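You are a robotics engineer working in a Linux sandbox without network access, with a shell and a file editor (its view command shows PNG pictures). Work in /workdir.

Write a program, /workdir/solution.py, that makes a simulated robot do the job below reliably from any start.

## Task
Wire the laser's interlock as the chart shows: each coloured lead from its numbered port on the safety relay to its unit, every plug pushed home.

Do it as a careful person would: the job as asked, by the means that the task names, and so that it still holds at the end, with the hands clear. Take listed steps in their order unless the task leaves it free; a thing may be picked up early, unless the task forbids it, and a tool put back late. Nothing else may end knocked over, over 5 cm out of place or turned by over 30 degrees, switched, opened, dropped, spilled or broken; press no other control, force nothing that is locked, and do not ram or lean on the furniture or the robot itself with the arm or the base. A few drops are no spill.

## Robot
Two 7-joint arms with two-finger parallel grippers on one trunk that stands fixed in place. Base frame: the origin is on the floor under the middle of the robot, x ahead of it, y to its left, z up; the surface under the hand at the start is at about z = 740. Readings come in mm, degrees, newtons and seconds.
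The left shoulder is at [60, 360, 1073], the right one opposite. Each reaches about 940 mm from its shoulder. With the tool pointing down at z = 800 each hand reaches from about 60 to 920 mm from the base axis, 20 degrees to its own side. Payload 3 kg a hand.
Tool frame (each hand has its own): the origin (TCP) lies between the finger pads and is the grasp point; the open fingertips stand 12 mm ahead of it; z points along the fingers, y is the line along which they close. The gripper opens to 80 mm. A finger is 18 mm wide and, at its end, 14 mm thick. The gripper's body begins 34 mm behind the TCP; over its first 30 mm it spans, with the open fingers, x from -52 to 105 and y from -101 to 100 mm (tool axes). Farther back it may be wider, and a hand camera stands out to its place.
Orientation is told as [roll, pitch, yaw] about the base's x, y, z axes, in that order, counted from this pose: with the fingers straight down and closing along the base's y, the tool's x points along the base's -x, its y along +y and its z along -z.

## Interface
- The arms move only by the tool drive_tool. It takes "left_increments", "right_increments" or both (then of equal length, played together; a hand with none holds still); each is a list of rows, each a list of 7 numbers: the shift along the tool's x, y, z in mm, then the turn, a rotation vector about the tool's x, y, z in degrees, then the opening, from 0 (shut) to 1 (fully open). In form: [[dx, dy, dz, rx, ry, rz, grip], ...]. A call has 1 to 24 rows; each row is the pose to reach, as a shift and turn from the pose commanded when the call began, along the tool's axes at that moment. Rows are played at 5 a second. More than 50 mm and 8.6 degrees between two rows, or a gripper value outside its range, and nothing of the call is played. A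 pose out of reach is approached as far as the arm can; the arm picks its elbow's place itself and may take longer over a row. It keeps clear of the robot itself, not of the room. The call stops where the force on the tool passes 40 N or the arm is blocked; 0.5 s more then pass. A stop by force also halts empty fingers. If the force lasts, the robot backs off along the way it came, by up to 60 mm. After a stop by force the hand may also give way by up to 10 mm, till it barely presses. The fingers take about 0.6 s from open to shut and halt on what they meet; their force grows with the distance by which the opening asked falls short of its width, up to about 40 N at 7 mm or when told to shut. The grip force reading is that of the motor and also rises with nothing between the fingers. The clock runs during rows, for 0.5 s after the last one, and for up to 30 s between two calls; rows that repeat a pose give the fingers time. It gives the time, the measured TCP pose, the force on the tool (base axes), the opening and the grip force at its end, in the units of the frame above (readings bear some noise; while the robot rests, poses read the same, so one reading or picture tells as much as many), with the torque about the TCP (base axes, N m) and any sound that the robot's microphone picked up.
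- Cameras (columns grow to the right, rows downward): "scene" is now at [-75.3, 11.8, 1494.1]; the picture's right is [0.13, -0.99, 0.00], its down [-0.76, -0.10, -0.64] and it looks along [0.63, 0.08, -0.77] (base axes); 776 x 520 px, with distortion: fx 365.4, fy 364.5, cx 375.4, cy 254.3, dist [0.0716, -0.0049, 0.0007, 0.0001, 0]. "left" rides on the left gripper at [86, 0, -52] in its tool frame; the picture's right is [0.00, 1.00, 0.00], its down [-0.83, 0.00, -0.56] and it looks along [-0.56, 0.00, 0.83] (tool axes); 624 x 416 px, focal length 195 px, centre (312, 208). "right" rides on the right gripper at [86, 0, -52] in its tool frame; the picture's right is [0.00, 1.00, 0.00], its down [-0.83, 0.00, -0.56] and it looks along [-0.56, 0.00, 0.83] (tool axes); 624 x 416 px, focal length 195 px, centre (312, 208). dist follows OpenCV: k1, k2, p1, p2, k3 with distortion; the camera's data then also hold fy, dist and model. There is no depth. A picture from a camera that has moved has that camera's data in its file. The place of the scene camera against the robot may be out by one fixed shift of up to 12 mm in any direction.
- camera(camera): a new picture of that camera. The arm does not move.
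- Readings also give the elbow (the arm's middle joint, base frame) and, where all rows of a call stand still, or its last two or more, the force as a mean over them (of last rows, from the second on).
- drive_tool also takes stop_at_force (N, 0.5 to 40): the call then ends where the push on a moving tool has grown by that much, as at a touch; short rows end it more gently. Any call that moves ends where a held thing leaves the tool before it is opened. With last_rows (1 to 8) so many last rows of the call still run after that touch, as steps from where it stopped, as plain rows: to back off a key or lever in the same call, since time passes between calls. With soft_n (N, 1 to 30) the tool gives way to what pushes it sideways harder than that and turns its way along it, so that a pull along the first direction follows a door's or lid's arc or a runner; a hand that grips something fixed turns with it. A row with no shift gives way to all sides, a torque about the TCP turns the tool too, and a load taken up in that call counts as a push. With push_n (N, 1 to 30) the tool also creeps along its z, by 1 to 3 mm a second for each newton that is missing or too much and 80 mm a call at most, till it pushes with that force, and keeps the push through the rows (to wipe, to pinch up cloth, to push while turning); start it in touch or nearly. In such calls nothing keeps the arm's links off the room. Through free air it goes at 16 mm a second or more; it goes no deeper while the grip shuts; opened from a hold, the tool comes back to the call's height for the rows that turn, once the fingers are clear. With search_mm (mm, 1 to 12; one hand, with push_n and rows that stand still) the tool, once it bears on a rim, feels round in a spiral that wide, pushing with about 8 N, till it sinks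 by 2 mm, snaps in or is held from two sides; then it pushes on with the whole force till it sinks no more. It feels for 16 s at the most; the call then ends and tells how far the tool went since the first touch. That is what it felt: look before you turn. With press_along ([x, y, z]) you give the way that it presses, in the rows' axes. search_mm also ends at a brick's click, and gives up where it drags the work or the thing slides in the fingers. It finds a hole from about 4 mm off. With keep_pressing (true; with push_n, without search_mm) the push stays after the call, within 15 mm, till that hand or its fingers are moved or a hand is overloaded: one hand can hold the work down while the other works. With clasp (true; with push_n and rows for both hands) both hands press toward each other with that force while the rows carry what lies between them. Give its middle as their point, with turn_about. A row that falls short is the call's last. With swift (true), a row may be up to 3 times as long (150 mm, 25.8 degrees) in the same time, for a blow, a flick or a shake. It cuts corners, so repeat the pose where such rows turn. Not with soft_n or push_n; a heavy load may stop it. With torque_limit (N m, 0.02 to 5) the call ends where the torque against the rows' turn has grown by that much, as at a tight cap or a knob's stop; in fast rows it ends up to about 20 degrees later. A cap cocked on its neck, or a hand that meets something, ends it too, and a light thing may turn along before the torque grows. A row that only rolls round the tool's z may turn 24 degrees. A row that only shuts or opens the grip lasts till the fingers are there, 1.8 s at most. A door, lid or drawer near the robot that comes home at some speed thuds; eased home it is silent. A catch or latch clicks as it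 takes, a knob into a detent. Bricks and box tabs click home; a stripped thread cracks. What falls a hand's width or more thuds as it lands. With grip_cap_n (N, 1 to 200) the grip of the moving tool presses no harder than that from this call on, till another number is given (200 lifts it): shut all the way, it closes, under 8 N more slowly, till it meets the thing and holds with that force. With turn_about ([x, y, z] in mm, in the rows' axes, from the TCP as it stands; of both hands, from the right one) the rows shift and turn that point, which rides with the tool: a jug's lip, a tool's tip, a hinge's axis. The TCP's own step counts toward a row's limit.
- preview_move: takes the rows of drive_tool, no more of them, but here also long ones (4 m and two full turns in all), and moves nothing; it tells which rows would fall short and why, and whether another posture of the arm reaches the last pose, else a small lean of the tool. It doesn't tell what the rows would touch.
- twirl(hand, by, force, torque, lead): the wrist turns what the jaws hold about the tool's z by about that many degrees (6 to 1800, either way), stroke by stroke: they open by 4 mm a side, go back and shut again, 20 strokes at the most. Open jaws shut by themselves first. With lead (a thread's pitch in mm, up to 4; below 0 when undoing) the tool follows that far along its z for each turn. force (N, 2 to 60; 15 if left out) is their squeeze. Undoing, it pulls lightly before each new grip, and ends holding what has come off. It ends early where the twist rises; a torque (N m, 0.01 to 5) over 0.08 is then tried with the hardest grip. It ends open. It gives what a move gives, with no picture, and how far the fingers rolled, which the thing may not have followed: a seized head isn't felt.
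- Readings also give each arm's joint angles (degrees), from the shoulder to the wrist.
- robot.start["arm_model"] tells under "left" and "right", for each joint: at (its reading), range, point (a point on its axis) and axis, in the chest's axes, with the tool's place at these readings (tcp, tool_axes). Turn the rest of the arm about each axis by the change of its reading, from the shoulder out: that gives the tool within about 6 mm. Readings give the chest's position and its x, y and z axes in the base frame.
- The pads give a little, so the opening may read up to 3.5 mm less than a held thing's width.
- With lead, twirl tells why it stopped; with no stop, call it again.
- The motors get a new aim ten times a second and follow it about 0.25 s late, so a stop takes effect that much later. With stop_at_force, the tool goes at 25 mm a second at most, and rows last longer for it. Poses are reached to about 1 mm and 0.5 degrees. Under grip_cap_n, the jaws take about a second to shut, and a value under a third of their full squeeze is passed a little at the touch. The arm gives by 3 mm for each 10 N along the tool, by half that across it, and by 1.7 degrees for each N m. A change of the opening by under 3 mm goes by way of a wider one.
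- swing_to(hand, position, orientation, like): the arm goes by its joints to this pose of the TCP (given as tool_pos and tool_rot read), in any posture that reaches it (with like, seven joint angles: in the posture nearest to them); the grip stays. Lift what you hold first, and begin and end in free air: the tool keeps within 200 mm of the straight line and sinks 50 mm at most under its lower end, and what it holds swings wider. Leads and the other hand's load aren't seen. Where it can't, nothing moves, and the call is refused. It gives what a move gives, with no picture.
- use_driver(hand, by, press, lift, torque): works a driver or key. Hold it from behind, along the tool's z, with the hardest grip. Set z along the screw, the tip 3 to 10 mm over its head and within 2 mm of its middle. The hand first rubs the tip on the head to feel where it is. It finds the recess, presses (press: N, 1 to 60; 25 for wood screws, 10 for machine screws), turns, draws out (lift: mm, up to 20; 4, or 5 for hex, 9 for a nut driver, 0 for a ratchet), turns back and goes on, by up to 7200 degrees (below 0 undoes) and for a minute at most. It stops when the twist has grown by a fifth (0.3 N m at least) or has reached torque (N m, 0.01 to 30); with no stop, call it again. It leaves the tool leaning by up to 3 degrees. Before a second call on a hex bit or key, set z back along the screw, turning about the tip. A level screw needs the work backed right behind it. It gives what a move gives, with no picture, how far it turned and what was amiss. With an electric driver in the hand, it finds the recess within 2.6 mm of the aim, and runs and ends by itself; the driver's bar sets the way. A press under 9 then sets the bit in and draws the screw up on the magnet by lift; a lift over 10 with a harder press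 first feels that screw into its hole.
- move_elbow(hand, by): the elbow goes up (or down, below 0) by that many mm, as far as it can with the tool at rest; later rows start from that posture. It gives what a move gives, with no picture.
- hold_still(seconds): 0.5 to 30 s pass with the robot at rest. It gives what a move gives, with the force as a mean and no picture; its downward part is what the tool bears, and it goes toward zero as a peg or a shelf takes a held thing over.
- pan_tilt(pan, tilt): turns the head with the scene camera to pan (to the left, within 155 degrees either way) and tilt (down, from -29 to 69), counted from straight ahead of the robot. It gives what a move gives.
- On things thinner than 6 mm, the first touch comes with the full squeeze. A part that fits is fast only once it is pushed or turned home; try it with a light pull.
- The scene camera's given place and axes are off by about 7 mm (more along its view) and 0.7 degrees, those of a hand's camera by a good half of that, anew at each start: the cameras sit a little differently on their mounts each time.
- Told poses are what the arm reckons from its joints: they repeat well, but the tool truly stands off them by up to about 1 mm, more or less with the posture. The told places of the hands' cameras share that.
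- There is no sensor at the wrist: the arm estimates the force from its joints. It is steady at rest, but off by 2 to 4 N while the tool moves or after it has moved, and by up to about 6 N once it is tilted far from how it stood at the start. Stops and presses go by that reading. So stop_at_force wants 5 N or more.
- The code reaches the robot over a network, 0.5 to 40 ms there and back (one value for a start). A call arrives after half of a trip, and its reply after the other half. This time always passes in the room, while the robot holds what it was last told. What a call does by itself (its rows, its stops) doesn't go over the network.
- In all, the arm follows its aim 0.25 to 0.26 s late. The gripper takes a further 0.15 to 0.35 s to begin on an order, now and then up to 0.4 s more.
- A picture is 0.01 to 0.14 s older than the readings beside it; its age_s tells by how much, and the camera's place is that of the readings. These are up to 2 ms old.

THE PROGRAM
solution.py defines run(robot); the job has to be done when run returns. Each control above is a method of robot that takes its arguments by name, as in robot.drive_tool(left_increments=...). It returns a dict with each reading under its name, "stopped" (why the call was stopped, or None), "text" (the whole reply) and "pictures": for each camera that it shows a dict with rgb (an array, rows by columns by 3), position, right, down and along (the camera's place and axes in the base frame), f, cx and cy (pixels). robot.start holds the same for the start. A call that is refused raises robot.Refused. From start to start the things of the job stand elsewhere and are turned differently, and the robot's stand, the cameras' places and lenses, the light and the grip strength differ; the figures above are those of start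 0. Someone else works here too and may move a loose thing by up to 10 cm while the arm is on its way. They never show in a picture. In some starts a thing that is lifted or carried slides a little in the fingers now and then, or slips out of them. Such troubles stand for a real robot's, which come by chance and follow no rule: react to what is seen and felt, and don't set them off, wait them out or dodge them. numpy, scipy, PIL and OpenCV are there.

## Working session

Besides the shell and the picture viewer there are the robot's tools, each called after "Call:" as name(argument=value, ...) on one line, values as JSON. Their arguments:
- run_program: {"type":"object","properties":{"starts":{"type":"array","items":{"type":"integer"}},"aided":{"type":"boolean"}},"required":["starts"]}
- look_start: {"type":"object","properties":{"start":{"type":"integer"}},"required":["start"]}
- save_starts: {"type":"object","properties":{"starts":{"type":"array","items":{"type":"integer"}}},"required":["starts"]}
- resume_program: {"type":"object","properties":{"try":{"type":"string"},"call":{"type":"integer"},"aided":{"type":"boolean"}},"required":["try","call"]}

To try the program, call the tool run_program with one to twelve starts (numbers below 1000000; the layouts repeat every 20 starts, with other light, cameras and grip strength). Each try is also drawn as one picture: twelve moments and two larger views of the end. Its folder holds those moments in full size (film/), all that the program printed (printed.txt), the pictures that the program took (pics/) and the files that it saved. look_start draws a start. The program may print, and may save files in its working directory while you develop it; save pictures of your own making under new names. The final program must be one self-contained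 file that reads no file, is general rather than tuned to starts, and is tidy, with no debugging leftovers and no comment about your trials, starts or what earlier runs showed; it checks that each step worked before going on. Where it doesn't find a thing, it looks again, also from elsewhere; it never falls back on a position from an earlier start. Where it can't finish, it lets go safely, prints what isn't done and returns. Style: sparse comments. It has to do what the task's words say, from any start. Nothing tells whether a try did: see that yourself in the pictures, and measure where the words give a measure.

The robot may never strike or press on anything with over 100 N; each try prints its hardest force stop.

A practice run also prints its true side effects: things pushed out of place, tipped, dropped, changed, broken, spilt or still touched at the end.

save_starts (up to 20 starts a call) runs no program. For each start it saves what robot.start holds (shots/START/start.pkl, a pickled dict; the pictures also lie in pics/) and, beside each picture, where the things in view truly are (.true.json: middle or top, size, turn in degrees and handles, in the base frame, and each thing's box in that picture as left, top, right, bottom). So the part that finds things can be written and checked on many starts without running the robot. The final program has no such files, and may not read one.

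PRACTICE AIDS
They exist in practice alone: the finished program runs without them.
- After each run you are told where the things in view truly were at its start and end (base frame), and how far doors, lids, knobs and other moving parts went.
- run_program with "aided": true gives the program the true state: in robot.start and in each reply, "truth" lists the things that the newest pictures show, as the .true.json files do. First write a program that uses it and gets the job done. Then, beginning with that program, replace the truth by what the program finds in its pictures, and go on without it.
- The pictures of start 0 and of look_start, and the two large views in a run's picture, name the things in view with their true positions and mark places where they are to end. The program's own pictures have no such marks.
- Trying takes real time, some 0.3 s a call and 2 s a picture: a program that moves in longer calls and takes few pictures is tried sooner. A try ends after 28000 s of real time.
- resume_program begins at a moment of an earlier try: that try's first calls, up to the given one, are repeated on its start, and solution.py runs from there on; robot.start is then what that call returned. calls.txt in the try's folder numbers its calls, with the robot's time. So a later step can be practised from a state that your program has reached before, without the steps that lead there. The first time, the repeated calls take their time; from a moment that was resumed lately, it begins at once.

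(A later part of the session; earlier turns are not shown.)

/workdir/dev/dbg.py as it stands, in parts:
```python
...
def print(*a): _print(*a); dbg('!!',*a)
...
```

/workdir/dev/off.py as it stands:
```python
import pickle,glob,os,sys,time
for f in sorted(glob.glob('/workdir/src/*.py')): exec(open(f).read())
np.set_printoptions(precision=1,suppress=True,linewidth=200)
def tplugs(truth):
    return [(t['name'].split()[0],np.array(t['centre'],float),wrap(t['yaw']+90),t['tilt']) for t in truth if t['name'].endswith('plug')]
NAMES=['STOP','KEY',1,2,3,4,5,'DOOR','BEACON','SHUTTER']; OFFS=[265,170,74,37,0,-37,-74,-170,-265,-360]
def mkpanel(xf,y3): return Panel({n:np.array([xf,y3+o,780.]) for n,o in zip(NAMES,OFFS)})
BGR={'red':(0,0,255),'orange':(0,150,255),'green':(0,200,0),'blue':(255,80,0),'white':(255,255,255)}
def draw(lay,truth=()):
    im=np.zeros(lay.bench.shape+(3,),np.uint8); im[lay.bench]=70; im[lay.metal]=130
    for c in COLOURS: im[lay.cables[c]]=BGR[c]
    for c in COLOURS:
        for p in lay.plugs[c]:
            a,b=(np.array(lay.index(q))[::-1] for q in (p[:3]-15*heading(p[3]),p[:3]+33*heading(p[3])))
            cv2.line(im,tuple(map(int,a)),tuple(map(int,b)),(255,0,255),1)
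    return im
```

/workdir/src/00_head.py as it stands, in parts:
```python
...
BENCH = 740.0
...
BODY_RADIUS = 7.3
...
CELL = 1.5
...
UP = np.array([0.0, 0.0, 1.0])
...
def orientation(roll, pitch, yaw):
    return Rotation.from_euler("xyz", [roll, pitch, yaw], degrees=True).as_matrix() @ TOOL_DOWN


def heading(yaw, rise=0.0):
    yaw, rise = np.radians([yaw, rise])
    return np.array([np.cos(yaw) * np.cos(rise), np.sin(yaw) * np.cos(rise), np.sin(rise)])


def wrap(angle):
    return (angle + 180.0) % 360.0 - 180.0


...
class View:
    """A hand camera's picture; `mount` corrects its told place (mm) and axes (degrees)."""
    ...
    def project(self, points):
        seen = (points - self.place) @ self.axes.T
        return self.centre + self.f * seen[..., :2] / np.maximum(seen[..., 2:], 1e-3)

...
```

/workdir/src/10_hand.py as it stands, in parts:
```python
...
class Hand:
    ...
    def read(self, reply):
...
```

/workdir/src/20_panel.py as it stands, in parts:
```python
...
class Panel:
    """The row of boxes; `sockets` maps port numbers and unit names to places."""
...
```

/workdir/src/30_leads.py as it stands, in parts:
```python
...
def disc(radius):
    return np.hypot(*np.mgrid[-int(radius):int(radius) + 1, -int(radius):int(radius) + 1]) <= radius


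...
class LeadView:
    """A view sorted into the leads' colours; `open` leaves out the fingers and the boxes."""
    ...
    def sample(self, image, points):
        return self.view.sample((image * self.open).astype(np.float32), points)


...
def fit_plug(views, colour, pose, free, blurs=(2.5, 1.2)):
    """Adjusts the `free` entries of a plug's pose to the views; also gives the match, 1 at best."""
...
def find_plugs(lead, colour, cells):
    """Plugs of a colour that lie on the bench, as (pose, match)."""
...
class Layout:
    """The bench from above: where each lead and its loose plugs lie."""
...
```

```bash
cd /workdir; cut -c1-210 runs/011_start0/dbg.txt | grep -v "   play" | head -120
```

```text
  4    8    swing left [ 440.   100.5 1020. ] [ 26 -19  10 153 -25  27  57] [ 24 -19  12 153 -25  27  57]
  9   16    swing left [ 443.   252.5 1000. ] [-77  91 111 144 -73 103  69] [-79  87 111 145 -71  99  68]
 20   31    swing right [ 443.   -27.5 1000. ] [ 13  -2  28 132   1  50  40] [ 18  -2  22 132   1  50  40]
 30   44 PANEL 646.1 144.4 [ 2.8  0.1  4.9  0.1 -0.   0.2] [ 1.2 -1.6  0.5  0.1 -0.1 -0.3] {'green': [1, 'DOOR'], 'red': ['STOP', 2], 'orange': [3, 'BEACON'], 'white': ['KEY', 4], 'blue': [5, 'SHUTTER']}
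 36   54 SEE {'red': [(-89, 69, 15), (-123, 184, 15)], 'orange': [(-151, 253, -18), (-189, 140, -18)], 'green': [(-148, -133, -7), (-165, -252, -8)], 'blue': [(-70, -2, 4), (-61, -123, 3)], 'white': [(-64, -430
 36   54 MOVE right blue [-70.8  -3.    7.3] 4 -> [-105.  -527.4   45. ] hoist -627 grip 0.0 cpu 0.6
 38   64    swing right [500.  141.4 980. ] [ -5  53  73  93 -52  74  77] [ -4  51  71  94 -50  73  76]
 42   67    close [-70.6  -3.3   7.3] [4.7 0. ] best 0.0 [  0.  -25.    4.7] 26.0 1.5 truth [(array([-0.5,  0.5, -0.3]), 4.0, 90)]
 62  104 SEE {'red': [(-89, 69, 15), (-122, 184, 15)], 'orange': [(-151, 253, -18), (-189, 140, -19)], 'green': [(-148, -133, -7), (-165, -252, -9)], 'blue': [(-177, -635, -29), (-102, -525, -15)]} {'red': ['or
 62  104 MOVE left green [-165.5 -252.4    7.3] -9 -> DOOR hoist -70 grip 0.0 cpu 0.2
 64  111    swing left [ 500. -108.  980.] [-12  53  77 100 -54  73  78] [-11  49  73 100 -50  71  76]
 68  114    close [-165.  -251.7    7.3] [-8.4  0. ] best 0.0 [  0.  -25.   -8.4] 26.0 1.5 truth [(array([-1.1,  1. , -0.3]), -8.0, 90)]
 79  136    held [-9.39, 0.98] back 35.0 truth (array([ 0.4, -0.1, -8.9]), 0.0, 90)
 84  146 !! the left hand did not get through: it fell short
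 92  157 SEE {'red': [(-89, 68, 15), (-122, 184, 16)], 'orange': [(-150, 253, -18), (-189, 140, -19)], 'green': [(-155, -52, 37), (-2, -230, 6)], 'blue': [(-177, -636, -29), (-102, -525, -15)], 'white': [(-71, 
 92  157 MOVE right green [-155.8  -52.2    7.3] 38 -> 1  grip 0.0 cpu 0.8
 98  165    close [-155.7  -51.5    7.3] [37.7  0. ] best 0.0 [  0.  -25.   37.7] 26.0 1.5 truth [(array([-1.4,  1. , -0.3]), 38.0, 90)]
105  175    held [-10.43, 0.99] back 35.0 truth (array([ 1.2, -0.2, -9.6]), 0.0, 91)
110  185 !! the right hand did not get through: it fell short
118  193 SEE {'red': [(-89, 69, 15), (-122, 184, 16)], 'orange': [(-189, 140, -19), (-151, 253, -19)], 'green': [(-2, 131, -3), (-3, 49, 0)], 'blue': [(-177, -634, -28), (-103, -524, -15)], 'white': [(-64, -428
118  193 MOVE left orange [-151.   253.6    7.3] -19 -> 3 hoist -100 grip 0.0 cpu 0.3
120  203    swing left [500.  398.1 980. ] [ 71 -38 -74 142 -44  59  28] [ 69 -35 -73 143 -41  57  25]
124  206    close [-151.   253.7    7.3] [-18.8   0. ] best 0.0 [  0.  -25.  -18.8] 26.0 1.5 truth [(array([-0.8,  0.5, -0.3]), -19.0, 90)]
135  230    held [-8.82, 0.99] back 35.0 truth (array([ 1.8, -0.2, -8.4]), 0.0, 90)
140  239 !! the left hand did not get through: it fell short
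148  248 SEE {'red': [(-122, 184, 16), (-89, 69, 15)], 'orange': [(-172, -129, -43), (-3, -35, 0)], 'green': [(-2, 49, 0), (-4, -148, -1)], 'blue': [(-176, -636, -28), (-102, -525, -15)]} {} parks 0
148  248 MOVE left orange [-172.  -129.2    7.3] -44 -> BEACON  grip 0.0 cpu 0.2
150  257    swing left [500.   15.2 980. ] [-37  58  90 118 -61  76  77] [-37  54  89 118 -58  73  75]
154  259    close [-171.9 -128.5    7.3] [-44.   0.] best 0.7 [  0. -25. -44.] 21.0 1.5 truth [(array([-0.8,  0.5, -0.3]), -44.0, 90)]
161  270    held [-10.11, 0.98] back 35.0 truth (array([-0.3, -0.3, -9.1]), 0.0, 91)
166  280 !! the left hand did not get through: it fell short
174  291 SEE {'red': [(-122, 184, 16), (-88, 69, 15)], 'orange': [(-3, -34, 3), (-8, -256, 0)], 'green': [(-2, -229, 6), (-3, 129, -2)], 'blue': [(-177, -636, -29), (-103, -525, -16)]} {} parks 0
174  291 MOVE left red [-122.3  184.8    7.3] 16 -> STOP hoist 165 grip 0.0 cpu 0.2
180  302    close [-122.8  184.8    7.3] [16.3  0. ] best 0.0 [  0.  -25.   16.3] 26.0 1.5 truth [(array([-1.1,  0.4, -0.3]), 16.0, 90)]
191  324    held [-10.67, 0.99] back 35.0 truth (array([  1.7,   0.1, -10.1]), -1.0, 90)
203  342 SEE {'red': [(-131, 151, -26), (-4, 267, 0)], 'orange': [(-4, -35, 2), (-5, -256, -1)], 'green': [(-3, 49, 1), (-5, -148, -3)], 'blue': [(-177, -636, -29), (-103, -525, -16)], 'white': [(-66, -308, 168
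203  342 MOVE left red [-131.9  151.7    7.3] -26 -> 2  grip 0.0 cpu 0.1
209  350    close [-131.6  151.8    7.3] [-25.6   0. ] best 0.0 [  0.  -25.  -25.6] 26.0 1.5 truth [(array([-1. ,  1. , -0.3]), -26.0, 90)]
216  360    held [-9.79, 0.99] back 35.0 truth (array([-0.5, -0.5, -9.6]), -1.0, 91)
228  377 SEE {'red': [(-5, 7, 3), (-4, 267, 0)], 'orange': [(-5, -34, 3), (-7, -256, 0)], 'green': [(-2, -229, 4), (-4, 49, 1)], 'blue': [(-177, -636, -29), (-103, -525, -15)]} {} parks 0
228  377 MOVE right blue [-103.3 -525.7    7.3] -16 -> 5 hoist -174 grip 0.0 cpu 1.1
229  386    swing left [ 400.  600. 1050.] [ 41 -58 -64 140 -50  80   5] [ 38 -54 -63 141 -48  77   3]
234  391    close [-103.1 -525.4    7.3] [-16.8   0. ] best 0.0 [  0.  -25.  -16.8] 26.0 1.5 truth [(array([-0.8,  1.5,  0.7]), -17.0, 88)]
245  415    held [-9.61, 0.97] back 35.0 truth (array([ 0.9,  0.5, -9.9]), 0.0, 88)
251  429 !! the right hand did not get through: it fell short
254  436    swing right [ 500. -193.  980.] [  7  -4  13 136   3  52  18] [  4  -4  17 136   3  52  18]
259  441 SEE {'red': [(-4, 87, 0), (-3, 267, 0)], 'orange': [(-5, -255, 0), (-4, 45, -2)], 'green': [(-2, 130, -1), (-3, -147, -1)], 'blue': [(-187, -201, -52), (-1, -121, 3)], 'white': [(-64, -429, -3)]} {} pa
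259  441 MOVE left blue [-187.7 -201.3    7.3] -52 -> SHUTTER  grip 0.0 cpu 0.3
261  452    swing left [500.  -56.9 980. ] [-23  50  81 108 -53  71  76] [-22  49  79 108 -52  70  75]
265  455    close [-187.6 -200.6    7.3] [-51.9   0. ] best 0.0 [  0.  -25.  -51.9] 26.0 1.5 truth [(array([-0.6,  1.1, -0.3]), -52.0, 90)]
272  466    held [-9.15, 0.92] back 35.0 truth (array([-0.2, -0.3, -8.7]), 0.0, 91)
278  484 !! the left hand did not get through: it fell short
286  495 SEE {'red': [(-3, 87, 0), (-3, 266, -1)], 'orange': [(-7, -256, -1), (-4, -35, 2)], 'green': [(-3, -229, 5), (-4, -148, -2)], 'blue': [(-2, -121, 3), (-3, -39, -2)]} {'white': ['blue']} parks 0
300  520 !! {'STOP': np.float64(-0.13887646411035348), 1: np.float64(0.21588616691724383), 2: np.float64(0.4004546217522602), 3: np.float64(1.1170048530509575), 5: np.float64(0.5405565162786843), 'DOOR': np.flo
301  524 END ['1', '2', '3', '5', 'BEACON', 'DOOR', 'SHUTTER', 'STOP']
```

```bash
cd /workdir; sed -n 1,60p runs/011_start0/dbg.txt | cut -c1-260 | sed -n 12,34p; sed -n 80,92p runs/011_start0/calls.txt | cut -c1-300; grep SEE runs/011_start0/dbg.txt | cut -c1-600 | sed 's/.*\(white.*\)/\1/'
```

```text
 62  104 SEE {'red': [(-89, 69, 15), (-122, 184, 15)], 'orange': [(-151, 253, -18), (-189, 140, -19)], 'green': [(-148, -133, -7), (-165, -252, -9)], 'blue': [(-177, -635, -29), (-102, -525, -15)]} {'red': ['orange']} parks 0
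 62  104 MOVE left green [-165.5 -252.4    7.3] -9 -> DOOR hoist -70 grip 0.0 cpu 0.2
 64  111    swing left [ 500. -108.  980.] [-12  53  77 100 -54  73  78] [-11  49  73 100 -50  71  76]
 68  114    close [-165.  -251.7    7.3] [-8.4  0. ] best 0.0 [  0.  -25.   -8.4] 26.0 1.5 truth [(array([-1.1,  1. , -0.3]), -8.0, 90)]
 72  119    play l {'stop_at_force': 8} [-166.7 -250.9   16.1] F [-0.5  0.4 -0.5] gap 25.8 []
 73  120    play l {} [-166.7 -250.9   16.1] F [ 0.1  0.4 -0.1] gap 13.5 []
 79  136    held [-9.39, 0.98] back 35.0 truth (array([ 0.4, -0.1, -8.9]), 0.0, 90)
 81  139    play l {'stop_at_force': 8} [ -28.  -169.6   48.9] F [-0.7 -0.2  1.7] gap 13.5 ["stopped in row 10 (left hand): the force on the tool changed by as much as was asked; the commanded pose now lies on the row's lin"]
 82  141    play l {'push_n': 22} [ -22.  -169.6   49.2] F [-22.4   8.    3.5] gap 13.5 ['heard: snap']
 84  146 !! the left hand did not get through: it fell short
 92  157 SEE {'red': [(-89, 68, 15), (-122, 184, 16)], 'orange': [(-150, 253, -18), (-189, 140, -19)], 'green': [(-155, -52, 37), (-2, -230, 6)], 'blue': [(-177, -636, -29), (-102, -525, -15)], 'white': [(-71, -429, 176)]} {'red': ['orange']} parks 3
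 92  157 MOVE right green [-155.8  -52.2    7.3] 38 -> 1  grip 0.0 cpu 0.8
 98  165    close [-155.7  -51.5    7.3] [37.7  0. ] best 0.0 [  0.  -25.   37.7] 26.0 1.5 truth [(array([-1.4,  1. , -0.3]), 38.0, 90)]
102  170    play r {'stop_at_force': 8} [-157.2  -52.5   17.3] F [-0.4 -1.3  1.8] gap 25.9 []
103  171    play r {} [-157.   -52.4   17.2] F [-0.7 -1.6  0.9] gap 13.5 []
105  175    held [-10.43, 0.99] back 35.0 truth (array([ 1.2, -0.2, -9.6]), 0.0, 91)
107  178    play r {'stop_at_force': 8} [-28.   74.2  49.4] F [-2.1 -1.9  1. ] gap 13.5 ["stopped in row 10 (right hand): the force on the tool changed by as much as was asked; the commanded pose now lies on the row's li"]
108  180    play r {'push_n': 22} [-22.6  74.7  49.6] F [-19.4  -9.2   3.6] gap 13.5 ['heard: snap']
110  185 !! the right hand did not get through: it fell short
118  193 SEE {'red': [(-89, 69, 15), (-122, 184, 16)], 'orange': [(-189, 140, -19), (-151, 253, -19)], 'green': [(-2, 131, -3), (-3, 49, 0)], 'blue': [(-177, -634, -28), (-103, -524, -15)], 'white': [(-64, -428, -4)]} {'red': ['orange']} parks 0
118  193 MOVE left orange [-151.   253.6    7.3] -19 -> 3 hoist -100 grip 0.0 cpu 0.3
120  203    swing left [500.  398.1 980. ] [ 71 -38 -74 142 -44  59  28] [ 69 -35 -73 143 -41  57  25]
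124  206    close [-151.   253.7    7.3] [-18.8   0. ] best 0.0 [  0.  -25.  -18.8] 26.0 1.5 truth [(array([-0.8,  0.5, -0.3]), -19.0, 90)]
80 136.9 s drive_tool
81 139.4 s drive_tool
82 141.3 s drive_tool
83 143.9 s drive_tool
84 145.7 s drive_tool
85 147.0 s drive_tool
86 147.9 s drive_tool
87 150.6 s drive_tool
88 151.6 s drive_tool
89 151.6 s camera
90 154.9 s drive_tool
91 156.6 s drive_tool
92 156.7 s camera
white': [(-64, -430, -3)]} {'red': ['orange']} parks 1
 62  104 SEE {'red': [(-89, 69, 15), (-122, 184, 15)], 'orange': [(-151, 253, -18), (-189, 140, -19)], 'green': [(-148, -133, -7), (-165, -252, -9)], 'blue': [(-177, -635, -29), (-102, -525, -15)]} {'red': ['orange']} parks 0
white': [(-71, -429, 176)]} {'red': ['orange']} parks 3
white': [(-64, -428, -4)]} {'red': ['orange']} parks 0
148  248 SEE {'red': [(-122, 184, 16), (-89, 69, 15)], 'orange': [(-172, -129, -43), (-3, -35, 0)], 'green': [(-2, 49, 0), (-4, -148, -1)], 'blue': [(-176, -636, -28), (-102, -525, -15)]} {} parks 0
174  291 SEE {'red': [(-122, 184, 16), (-88, 69, 15)], 'orange': [(-3, -34, 3), (-8, -256, 0)], 'green': [(-2, -229, 6), (-3, 129, -2)], 'blue': [(-177, -636, -29), (-103, -525, -16)]} {} parks 0
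white': [(-66, -308, 168)]} {} parks 3
228  377 SEE {'red': [(-5, 7, 3), (-4, 267, 0)], 'orange': [(-5, -34, 3), (-7, -256, 0)], 'green': [(-2, -229, 4), (-4, 49, 1)], 'blue': [(-177, -636, -29), (-103, -525, -15)]} {} parks 0
white': [(-64, -429, -3)]} {} parks 0
white': ['blue']} parks 0
```

```bash
cd /workdir; ls runs/011_start0 runs/011_start0/pics | head -40; python3 - <<'E'
import pickle
d=pickle.load(open('runs/011_start0/log.pkl','rb'))
print([(l['n'],l['tag'],l['side'][0]) for l in d['log']])
E
for s in 8 11 13; do grep -E "MOVE|!!|END" runs/011_start$s/dbg.txt | cut -c1-150; echo; done
```

```text
runs/011_start0:
calls.txt
dbg.txt
film
film.png
log.pkl
pics
printed.txt
solution.py

runs/011_start0/pics:
000_left.json
000_left.png
000_right.json
000_right.png
000_scene.json
000_scene.png
004_scene.json
004_scene.png
007_left.json
007_left.png
010_left.json
010_left.png
014_left.json
014_left.png
016_left.json
016_left.png
018_left.json
018_left.png
021_left.json
021_left.png
027_right.json
027_right.png
030_right.json
030_right.png
032_right.json
032_right.png
034_right.json
034_right.png
041_left.json
[(6, 'find_panel', 'l'), (8, 'find_panel', 'l'), (11, 'find_panel', 'l'), (13, 'find_panel', 'l'), (15, 'find_panel', 'l'), (17, 'find_panel', 'l'), (22, 'find_panel', 'r'), (24, 'find_panel', 'r'), (26, 'find_panel', 'r'), (28, 'find_panel', 'r'), (33, 'survey', 'l'), (36, 'survey', 'r'), (40, 'take', 'r'), (42, 'take', 'r'), (44, 'take', 'r'), (59, 'survey', 'r'), (62, 'survey', 'l'), (66, 'take', 'l'), (68, 'take', 'l'), (70, 'take', 'l'), (79, 'held_height', 'l'), (89, 'survey', 'l'), (92, 'survey', 'r'), (96, 'take', 'r'), (98, 'take', 'r'), (100, 'take', 'r'), (105, 'held_height', 'r'), (115, 'survey', 'r'), (118, 'survey', 'l'), (122, 'take', 'l'), (124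, 'take', 'l'), (126, 'take', 'l'), (135, 'held_height', 'l'), (145, 'survey', 'l'), (148, 'survey', 'r'), (152, 'take', 'l'), (154, 'take', 'l'), (156, 'take', 'l'), (161, 'held_height', 'l'), (171, 'survey', 'l'), (174, 'survey', 'r'), (178, 'take', 'l'), (180, 'take', 'l'), (182, 'take', 'l'), (191, 'held_height', 'l'), (200, 'survey', 'l'), (203, 'survey', 'r'), (207, 'take', 'l'), (209, 'take', 'l'), (211, 'take', 'l'), (216, 'held_height', 'l'), (225, 'survey', 'l'), (228, 'survey', 'r'), (232, 'take', 'r'), (234, 'take', 'r'), (236, 'take', 'r'), (245, 'held_height', 'r'), (256, 'survey', 'r'), (259, 'survey', 'l'), (263, 'take', 'l'), (265, 'take', 'l'), (267, 'take', 'l'), (272, 'held_height', 'l'), (283, 'survey', 'l'), (286, 'survey', 'r'), (290, 'inspect', 'l'), (294, 'inspect', 'l'), (299, 'inspect', 'r')]
 36   54 MOVE right white [ -99.9 -336.2    7.3] 5 -> [-105.  -387.5   45. ] hoist -487 grip 0.0 cpu 0.3
 62   97 MOVE left red [-99.2  59.6   7.3] -8 -> 2  grip 0.0 cpu 0.2
 80  124 !! the left hand did not get through: it fell short
 88  134 MOVE left red [-82.  175.7   7.3] 8 -> STOP  grip 0.0 cpu 0.2
113  169 MOVE right green [ -98.2 -264.5    7.3] 18 -> [-105.  -687.5   45. ] hoist -587 grip 0.0 cpu 0.2
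139  220 MOVE left blue [-57.9 -41.    7.3] -2 -> 5 hoist -174 grip 0.0 cpu 0.2
161  261 !! the left hand did not get through: it fell short
169  272 MOVE right blue [ -84.  -152.4    7.3] 1 -> SHUTTER  grip 0.0 cpu 0.1
194  310 MOVE right green [-104.  -691.3    7.3] 18 -> DOOR hoist -70 grip 0.0 cpu 0.1
223  361 MOVE right green [-165.1  -44.7    7.3] 41 -> 1  grip 3.1 cpu 0.2
241  390 !! the right hand did not get through: it fell short
249  401 MOVE right white [-104.9 -385.2    7.3] -14 -> KEY hoist 109 grip 0.0 cpu 0.6
280  465 MOVE left orange [-79.8 363.    7.3] 9 -> 3 hoist -80 grip 0.0 cpu 0.1
310  519 MOVE right orange [-193.4 -138.1    7.3] -52 -> BEACON  grip 0.0 cpu 0.2
349  580 !! {'STOP': np.float64(0.4186243169295949), 'KEY': np.float64(-0.04342024754362228), 1: np.float64(0.9567912831315653), 2: np.float64(0.97676
350  583 END ['1', '2', '3', '5', 'BEACON', 'DOOR', 'KEY', 'SHUTTER', 'STOP']

 36   56 MOVE left red [-109.6   57.8    7.3] 0 -> 2  grip 0.0 cpu 0.2
 54   82 !! the left hand did not get through: it fell short
 62   91 MOVE left red [-110.4  176.9    7.3] 16 -> STOP  grip 0.0 cpu 0.4
 87  130 MOVE right green [-157.9  -13.8    7.3] -4 -> [-105.  -527.1   45. ] hoist -627 grip 3.1 cpu 0.2
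 93  141 !! no room for the fingers at the green plug
101  150 MOVE right blue [ -55.6 -138.6    7.3] 6 -> SHUTTER hoist -259 grip 0.0 cpu 0.2
130  198 MOVE right blue [-163.  -233.2    7.3] 39 -> 5  grip 0.0 cpu 0.2
155  234 MOVE right green [-148.4    0.7    7.3] -22 -> DOOR hoist -69 grip 3.9 cpu 0.3
184  285 MOVE right green [-131.8  -64.9    7.3] 26 -> 1  grip 0.0 cpu 0.2
203  314 !! the right hand did not get through: it fell short
211  325 MOVE left orange [-155.   349.7    7.3] 11 -> 3 hoist -80 grip 0.0 cpu 0.2
233  369 !! the left hand did not get through: it fell short
241  379 MOVE right orange [-167.1 -117.7    7.3] -39 -> BEACON  grip 1.1 cpu 0.2
259  409 !! the right hand did not get through: it fell short
267  419 MOVE right white [ -99.8 -433.1    7.3] 0 -> 4 hoist -16 grip 0.0 cpu 0.2
289  460 !! the right hand did not get through: it fell short
311  494 !! {'STOP': np.float64(-0.2128543713321278), 1: np.float64(-0.3025538633149836), 2: np.float64(-0.2831752973232824), 3: np.float64(0.33331176
313  499 END ['1', '2', '3', '4', '5', 'BEACON', 'DOOR', 'SHUTTER', 'STOP']

 36   54 MOVE left blue [-75.  -95.1   7.3] -3 -> [-105.   413.2   45. ] hoist 513 grip 0.0 cpu 0.5
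 62  104 MOVE left green [ -61.6 -151.8    7.3] -26 -> 1 hoist -25 grip 0.0 cpu 0.8
 84  150 !! the left hand did not get through: it fell short
 92  159 MOVE left green [-158.4  -46.8    7.3] -41 -> DOOR  grip 0.0 cpu 0.2
111  192 !! the left hand did not get through: it fell short
119  202 MOVE left orange [-62.1 239.4   7.3] -20 -> 3 hoist -100 grip 0.0 cpu 0.2
148  253 MOVE left orange [-174.7 -130.3    7.3] -47 -> BEACON  grip 0.0 cpu 0.2
167  286 !! the left hand did not get through: it fell short
175  297 MOVE left red [-70.2 190.1   7.3] 3 -> STOP hoist 166 grip 0.0 cpu 0.2
204  348 MOVE left red [-117.7  160.1    7.3] -19 -> 2  grip 0.0 cpu 0.1
222  375 !! the left hand did not get through: it fell short
230  385 MOVE left blue [-179.6  528.     7.3] 31 -> 5 hoist -194 grip 0.0 cpu 0.2
253  438 !! the left hand did not get through: it fell short
261  448 MOVE right white [  -3.2 -478.9    7.3] 29 -> 4 hoist 62 grip 0.0 cpu 0.1
283  492 !! the right hand did not get through: it fell short
291  502 MOVE right blue [-160.5 -178.5    7.3] -16 -> SHUTTER  grip 1.7 cpu 0.1
309  531 !! the right hand did not get through: it fell short
331  566 !! {'STOP': np.float64(0.3052990158905686), 1: np.float64(0.1447238175790062), 2: np.float64(1.3821243864505277), 3: np.float64(1.88705789966
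333  571 END ['1', '2', '3', '4', '5', 'BEACON', 'DOOR', 'SHUTTER', 'STOP']
```

```bash
cd /workdir; cat >> dev/off.py <<'E'
import json
def load_run(name):
    d=pickle.load(open(f'/workdir/runs/{name}/log.pkl','rb'))
    files=[f for f in sorted(glob.glob(f'/workdir/runs/{name}/pics/*.png'),key=lambda f:int(os.path.basename(f).split('_')[0])) if not f.endswith('scene.png') and not os.path.basename(f).startswith('000')]
    assert len(files)==len(d['log']),(len(files),len(d['log']))
    for l,f in zip(d['log'],files): assert l['side'] in f; l['file']=f
    return d['log'],(Panel(d['sockets']) if d['sockets'] else None)
def picture(f):
    p=json.load(open(f[:-4]+'.json')); p['rgb']=cv2.imread(f)[...,::-1].copy(); return p
def view_of(l): return View(picture(l['file']),l['mount'])
def lead_of(l,panel): return LeadView(view_of(l),l['pos'],orientation(*l['angles']),panel)
E
cat runs/011_start0/pics/007_left.json; python3 - <<'E'
exec(open('/workdir/dev/off.py').read())
ims=[]
for r in ('011_start0','011_start13'):
    log,P=load_run(r)
    S=[l for l in log if l['tag']=='survey'][-2:]
    S.sort(key=lambda l:l['side'])
    ims.append(np.hstack([cv2.resize(cv2.imread(l['file']),None,fx=1.5,fy=1.5,interpolation=cv2.INTER_CUBIC) for l in S]))
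    print([(c,p-[P.face,P.sockets[3][1],740],y) for l in S for c,p,y,t in tplugs(l['truth']) if c=='white'])
cv2.imwrite('tmp/a.png',np.vstack(ims))
E
```

```text
{"position": [481.2, 100.9, 1010.3], "right": [0.0003, 1.0, -0.0045], "down": [0.5167, 0.0037, 0.8562], "along": [0.8562, -0.0026, -0.5167], "f": 194.8, "cx": 312.0, "cy": 208.0, "age_s": 0.03}[('white', array([ -53.1, -309.4,    7. ]), -3.0), ('white', array([ -60.1, -429.4,    7. ]), -3.0), ('white', array([ -53.1, -309.4,    7. ]), -3.0), ('white', array([ -60.1, -429.4,    7. ]), -3.0)]
[('white', array([-166.9,   83.2,    7. ]), 42.0), ('white', array([-15.9, -36.8,  40. ]), 0.0), ('white', array([-166.9,   83.2,    7. ]), 42.0), ('white', array([-15.9, -36.8,  40. ]), 0.0)]
```

View /workdir/tmp/a.png

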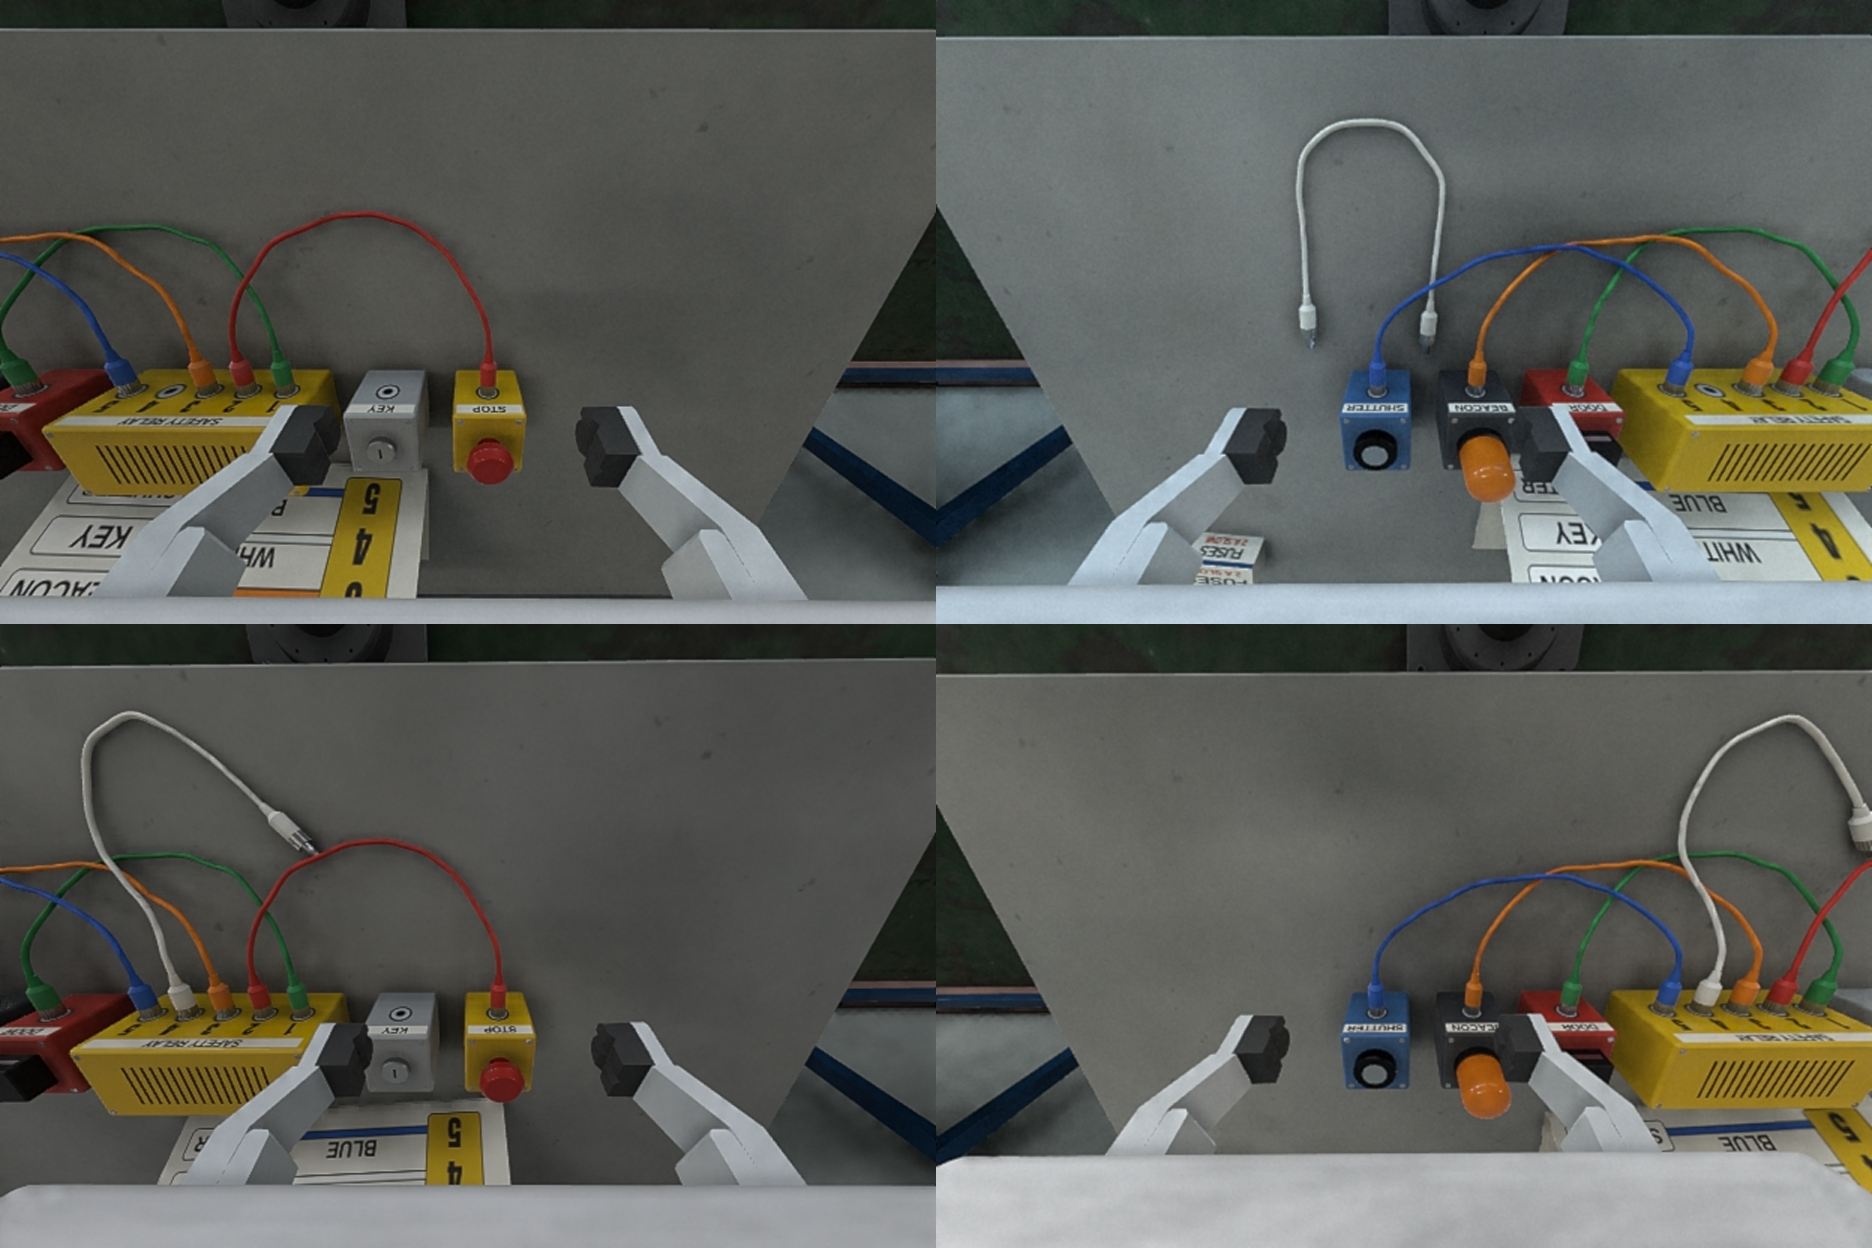

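```bash
cd /workdir; cat > dev/t_white.py <<'E'
exec(open('/workdir/dev/off.py').read())
tiles=[]
for r in sys.argv[1:]:
    log,P=load_run(r)
    S=[l for l in log if l['tag']=='survey']
    for l in S[:2]+S[-2:]:
        L=lead_of(l,P)
        for c,p,y,t in tplugs(l['truth']):
            if c!='white' or p[2]>755: continue
            p=p-5*heading(y); u,v=L.view.project(p).astype(int)
            if not(20<u<604 and 20<v<300): continue
            pose,m=fit_plug([L],'white',[*p[:2],BENCH+BODY_RADIUS,y,0],[0,1,3])
            print(r,l['n'],l['side'][0],(p-[P.face,P.sockets[3][1],740]).round(),'err',pose[:2]-p[:2],round(wrap(pose[3]-y)),'match %.2f'%m)
            b=np.s_[v-20:v+20,u-20:u+20]
            tiles.append(np.vstack([L.view.rgb[b][...,::-1],np.dstack([L.tints['white'][b]*255]*3)]).astype(np.uint8))
n=12; tiles+=[tiles[0]*0]*(-len(tiles)%n)
cv2.imwrite('/workdir/tmp/a.png',cv2.resize(np.vstack([np.hstack(tiles[i:i+n]) for i in range(0,len(tiles),n)]),None,fx=4,fy=4,interpolation=cv2.INTER_NEAREST))
E
python3 dev/t_white.py 011_start0 011_start8 011_start11 011_start13
```

```text
011_start0 36 r [ -58. -309.    7.] err [ 0.6 -0.9] -1 match 0.96
011_start0 36 r [ -65. -429.    7.] err [ 0.7 -0.9] -1 match 0.96
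011_start0 286 r [ -58. -309.    7.] err [ 0.6 -1.2] -2 match 0.96
011_start0 286 r [ -65. -429.    7.] err [ 0.8 -1. ] -1 match 0.97
011_start8 33 r [ -99. -334.    7.] err [-0.8 -2.3] 1 match 0.98
011_start8 33 r [ -90. -454.    7.] err [-1.4 -2.6] 0 match 0.96
011_start8 335 l [-149.   58.    7.] err [-1.1 -1.2] -1 match 0.82
011_start11 33 r [-102. -312.    7.] err [ 1.6 -0.6] 0 match 0.96
011_start11 33 r [-101. -432.    7.] err [ 1.1 -0.8] 0 match 0.95
011_start11 297 l [-140.   57.    7.] err [2.1 0.1] 0 match 0.92
011_start13 36 r [ -63. -374.    7.] err [-0.3 -0.7] -2 match 0.97
011_start13 36 r [  -2. -477.    7.] err [ 0. -2.] -2 match 0.97
011_start13 317 l [-171.   80.    7.] err [-0.1  0.2] 0 match 0.92
```

View /workdir/tmp/a.png

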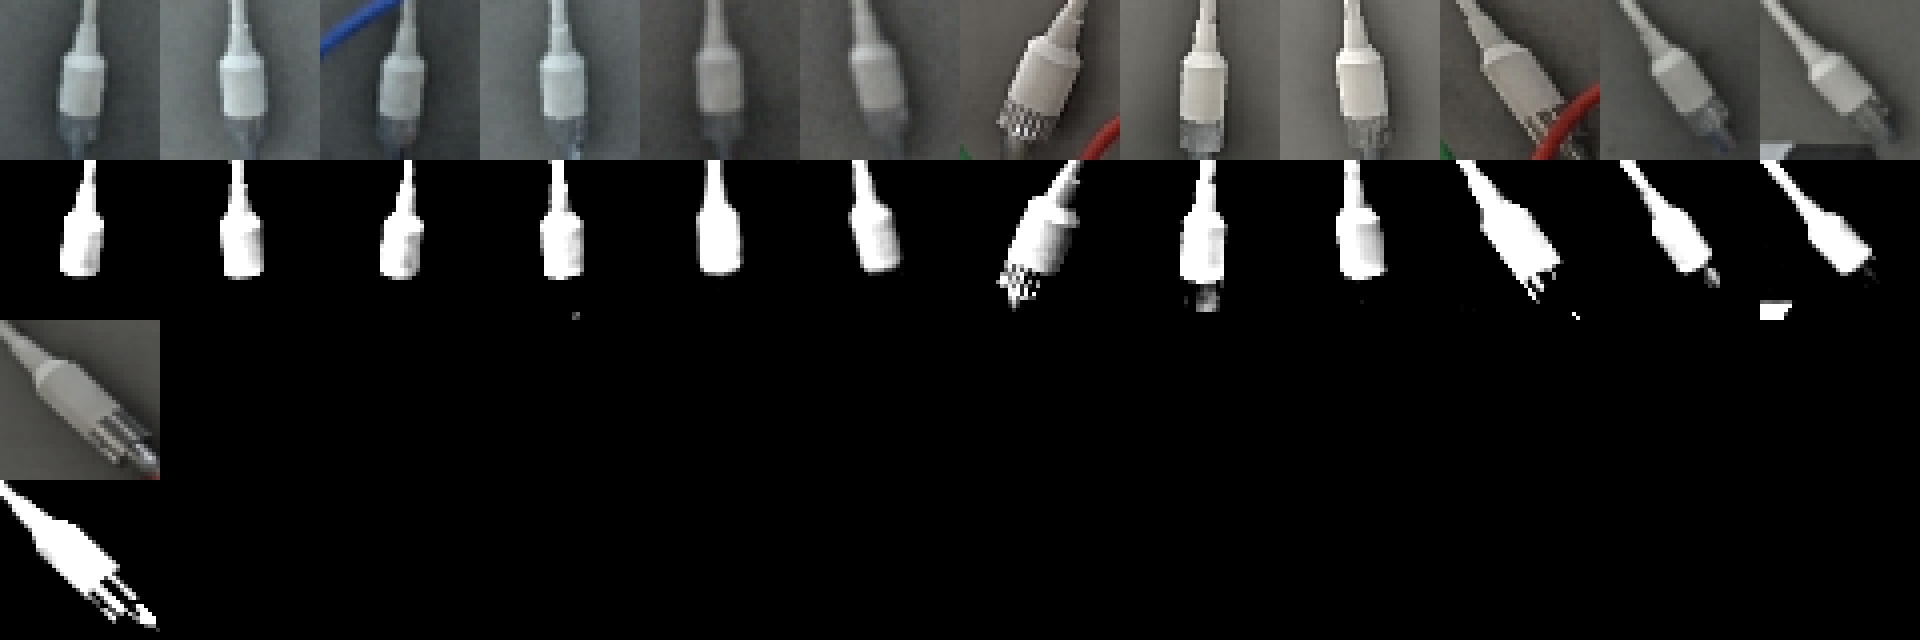

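```bash
cd /workdir; python3 - <<'E'
exec(open('/workdir/dev/off.py').read())
log,P=load_run('011_start0')
S=[l for l in log if l['tag']=='survey'][-2:]
V=[lead_of(l,P) for l in S]
lay=Layout(V,P)
rows=[draw(lay)]
for L in V:
    t=L.sample(L.tints['white'],lay.cells+5*UP); rows.append(np.dstack([t*255]*3).astype(np.uint8))
cv2.imwrite('tmp/a.png',cv2.resize(np.vstack(rows),None,fx=1.5,fy=1.5))
E
```

```text
(no output)
```

View /workdir/tmp/a.png

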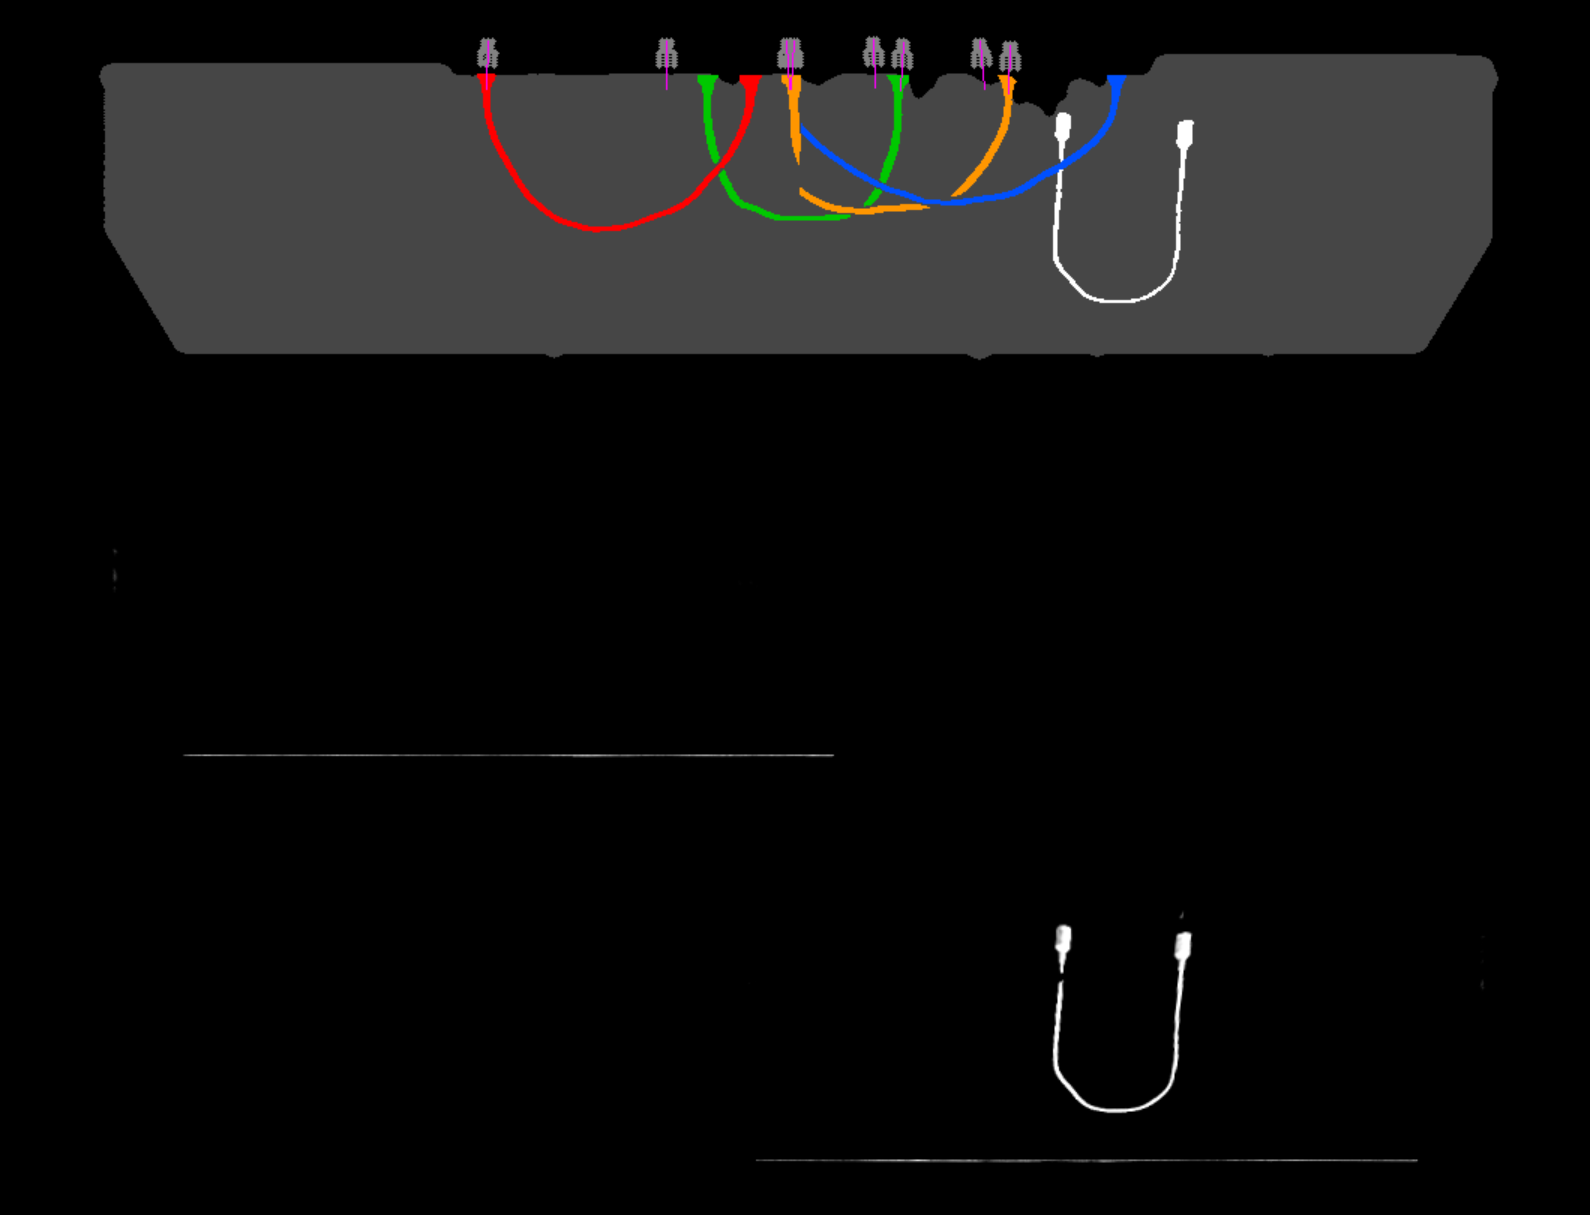

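```bash
cd /workdir; python3 - <<'E'
exec(open('/workdir/dev/off.py').read())
log,P=load_run('011_start0')
S=[l for l in log if l['tag']=='survey'][-2:]
V=[lead_of(l,P) for l in S]
lay=Layout(V,P)
_fp=fit_plug
def fit_plug(v,c,p,f,*a):
    r=_fp(v,c,p,f,*a); print(np.array(p),'->',r); return r
print(find_plugs(V[1],'white',lay.cells))
lead=V[1];colour='white';cells=lay.cells+5*UP
tint = lead.sample(lead.tints[colour], cells)
thick = cv2.filter2D(tint, -1, disc(6.2 / CELL) / disc(6.2 / CELL).sum())
print(thick.max())
E
```

```text
[ 575.1 -285.   747.3  150.     0. ] -> (array([ 573.5, -283.5,  747.3,  161.4,    0. ]), np.float64(0.7634312274208641))
[ 575.1 -285.   747.3 -160.     0. ] -> (array([ 575.7, -286. ,  747.3, -175.8,    0. ]), np.float64(0.7225842300095954))
[ 581.1 -165.   747.3  150.     0. ] -> (array([ 581. , -163.9,  747.3,  159.9,    0. ]), np.float64(0.7386691766280905))
[ 581.1 -165.   747.3 -160.     0. ] -> (array([ 582. , -165.5,  747.3, -183.9,    0. ]), np.float64(0.7424440966462507))
[]
0.9772188
```

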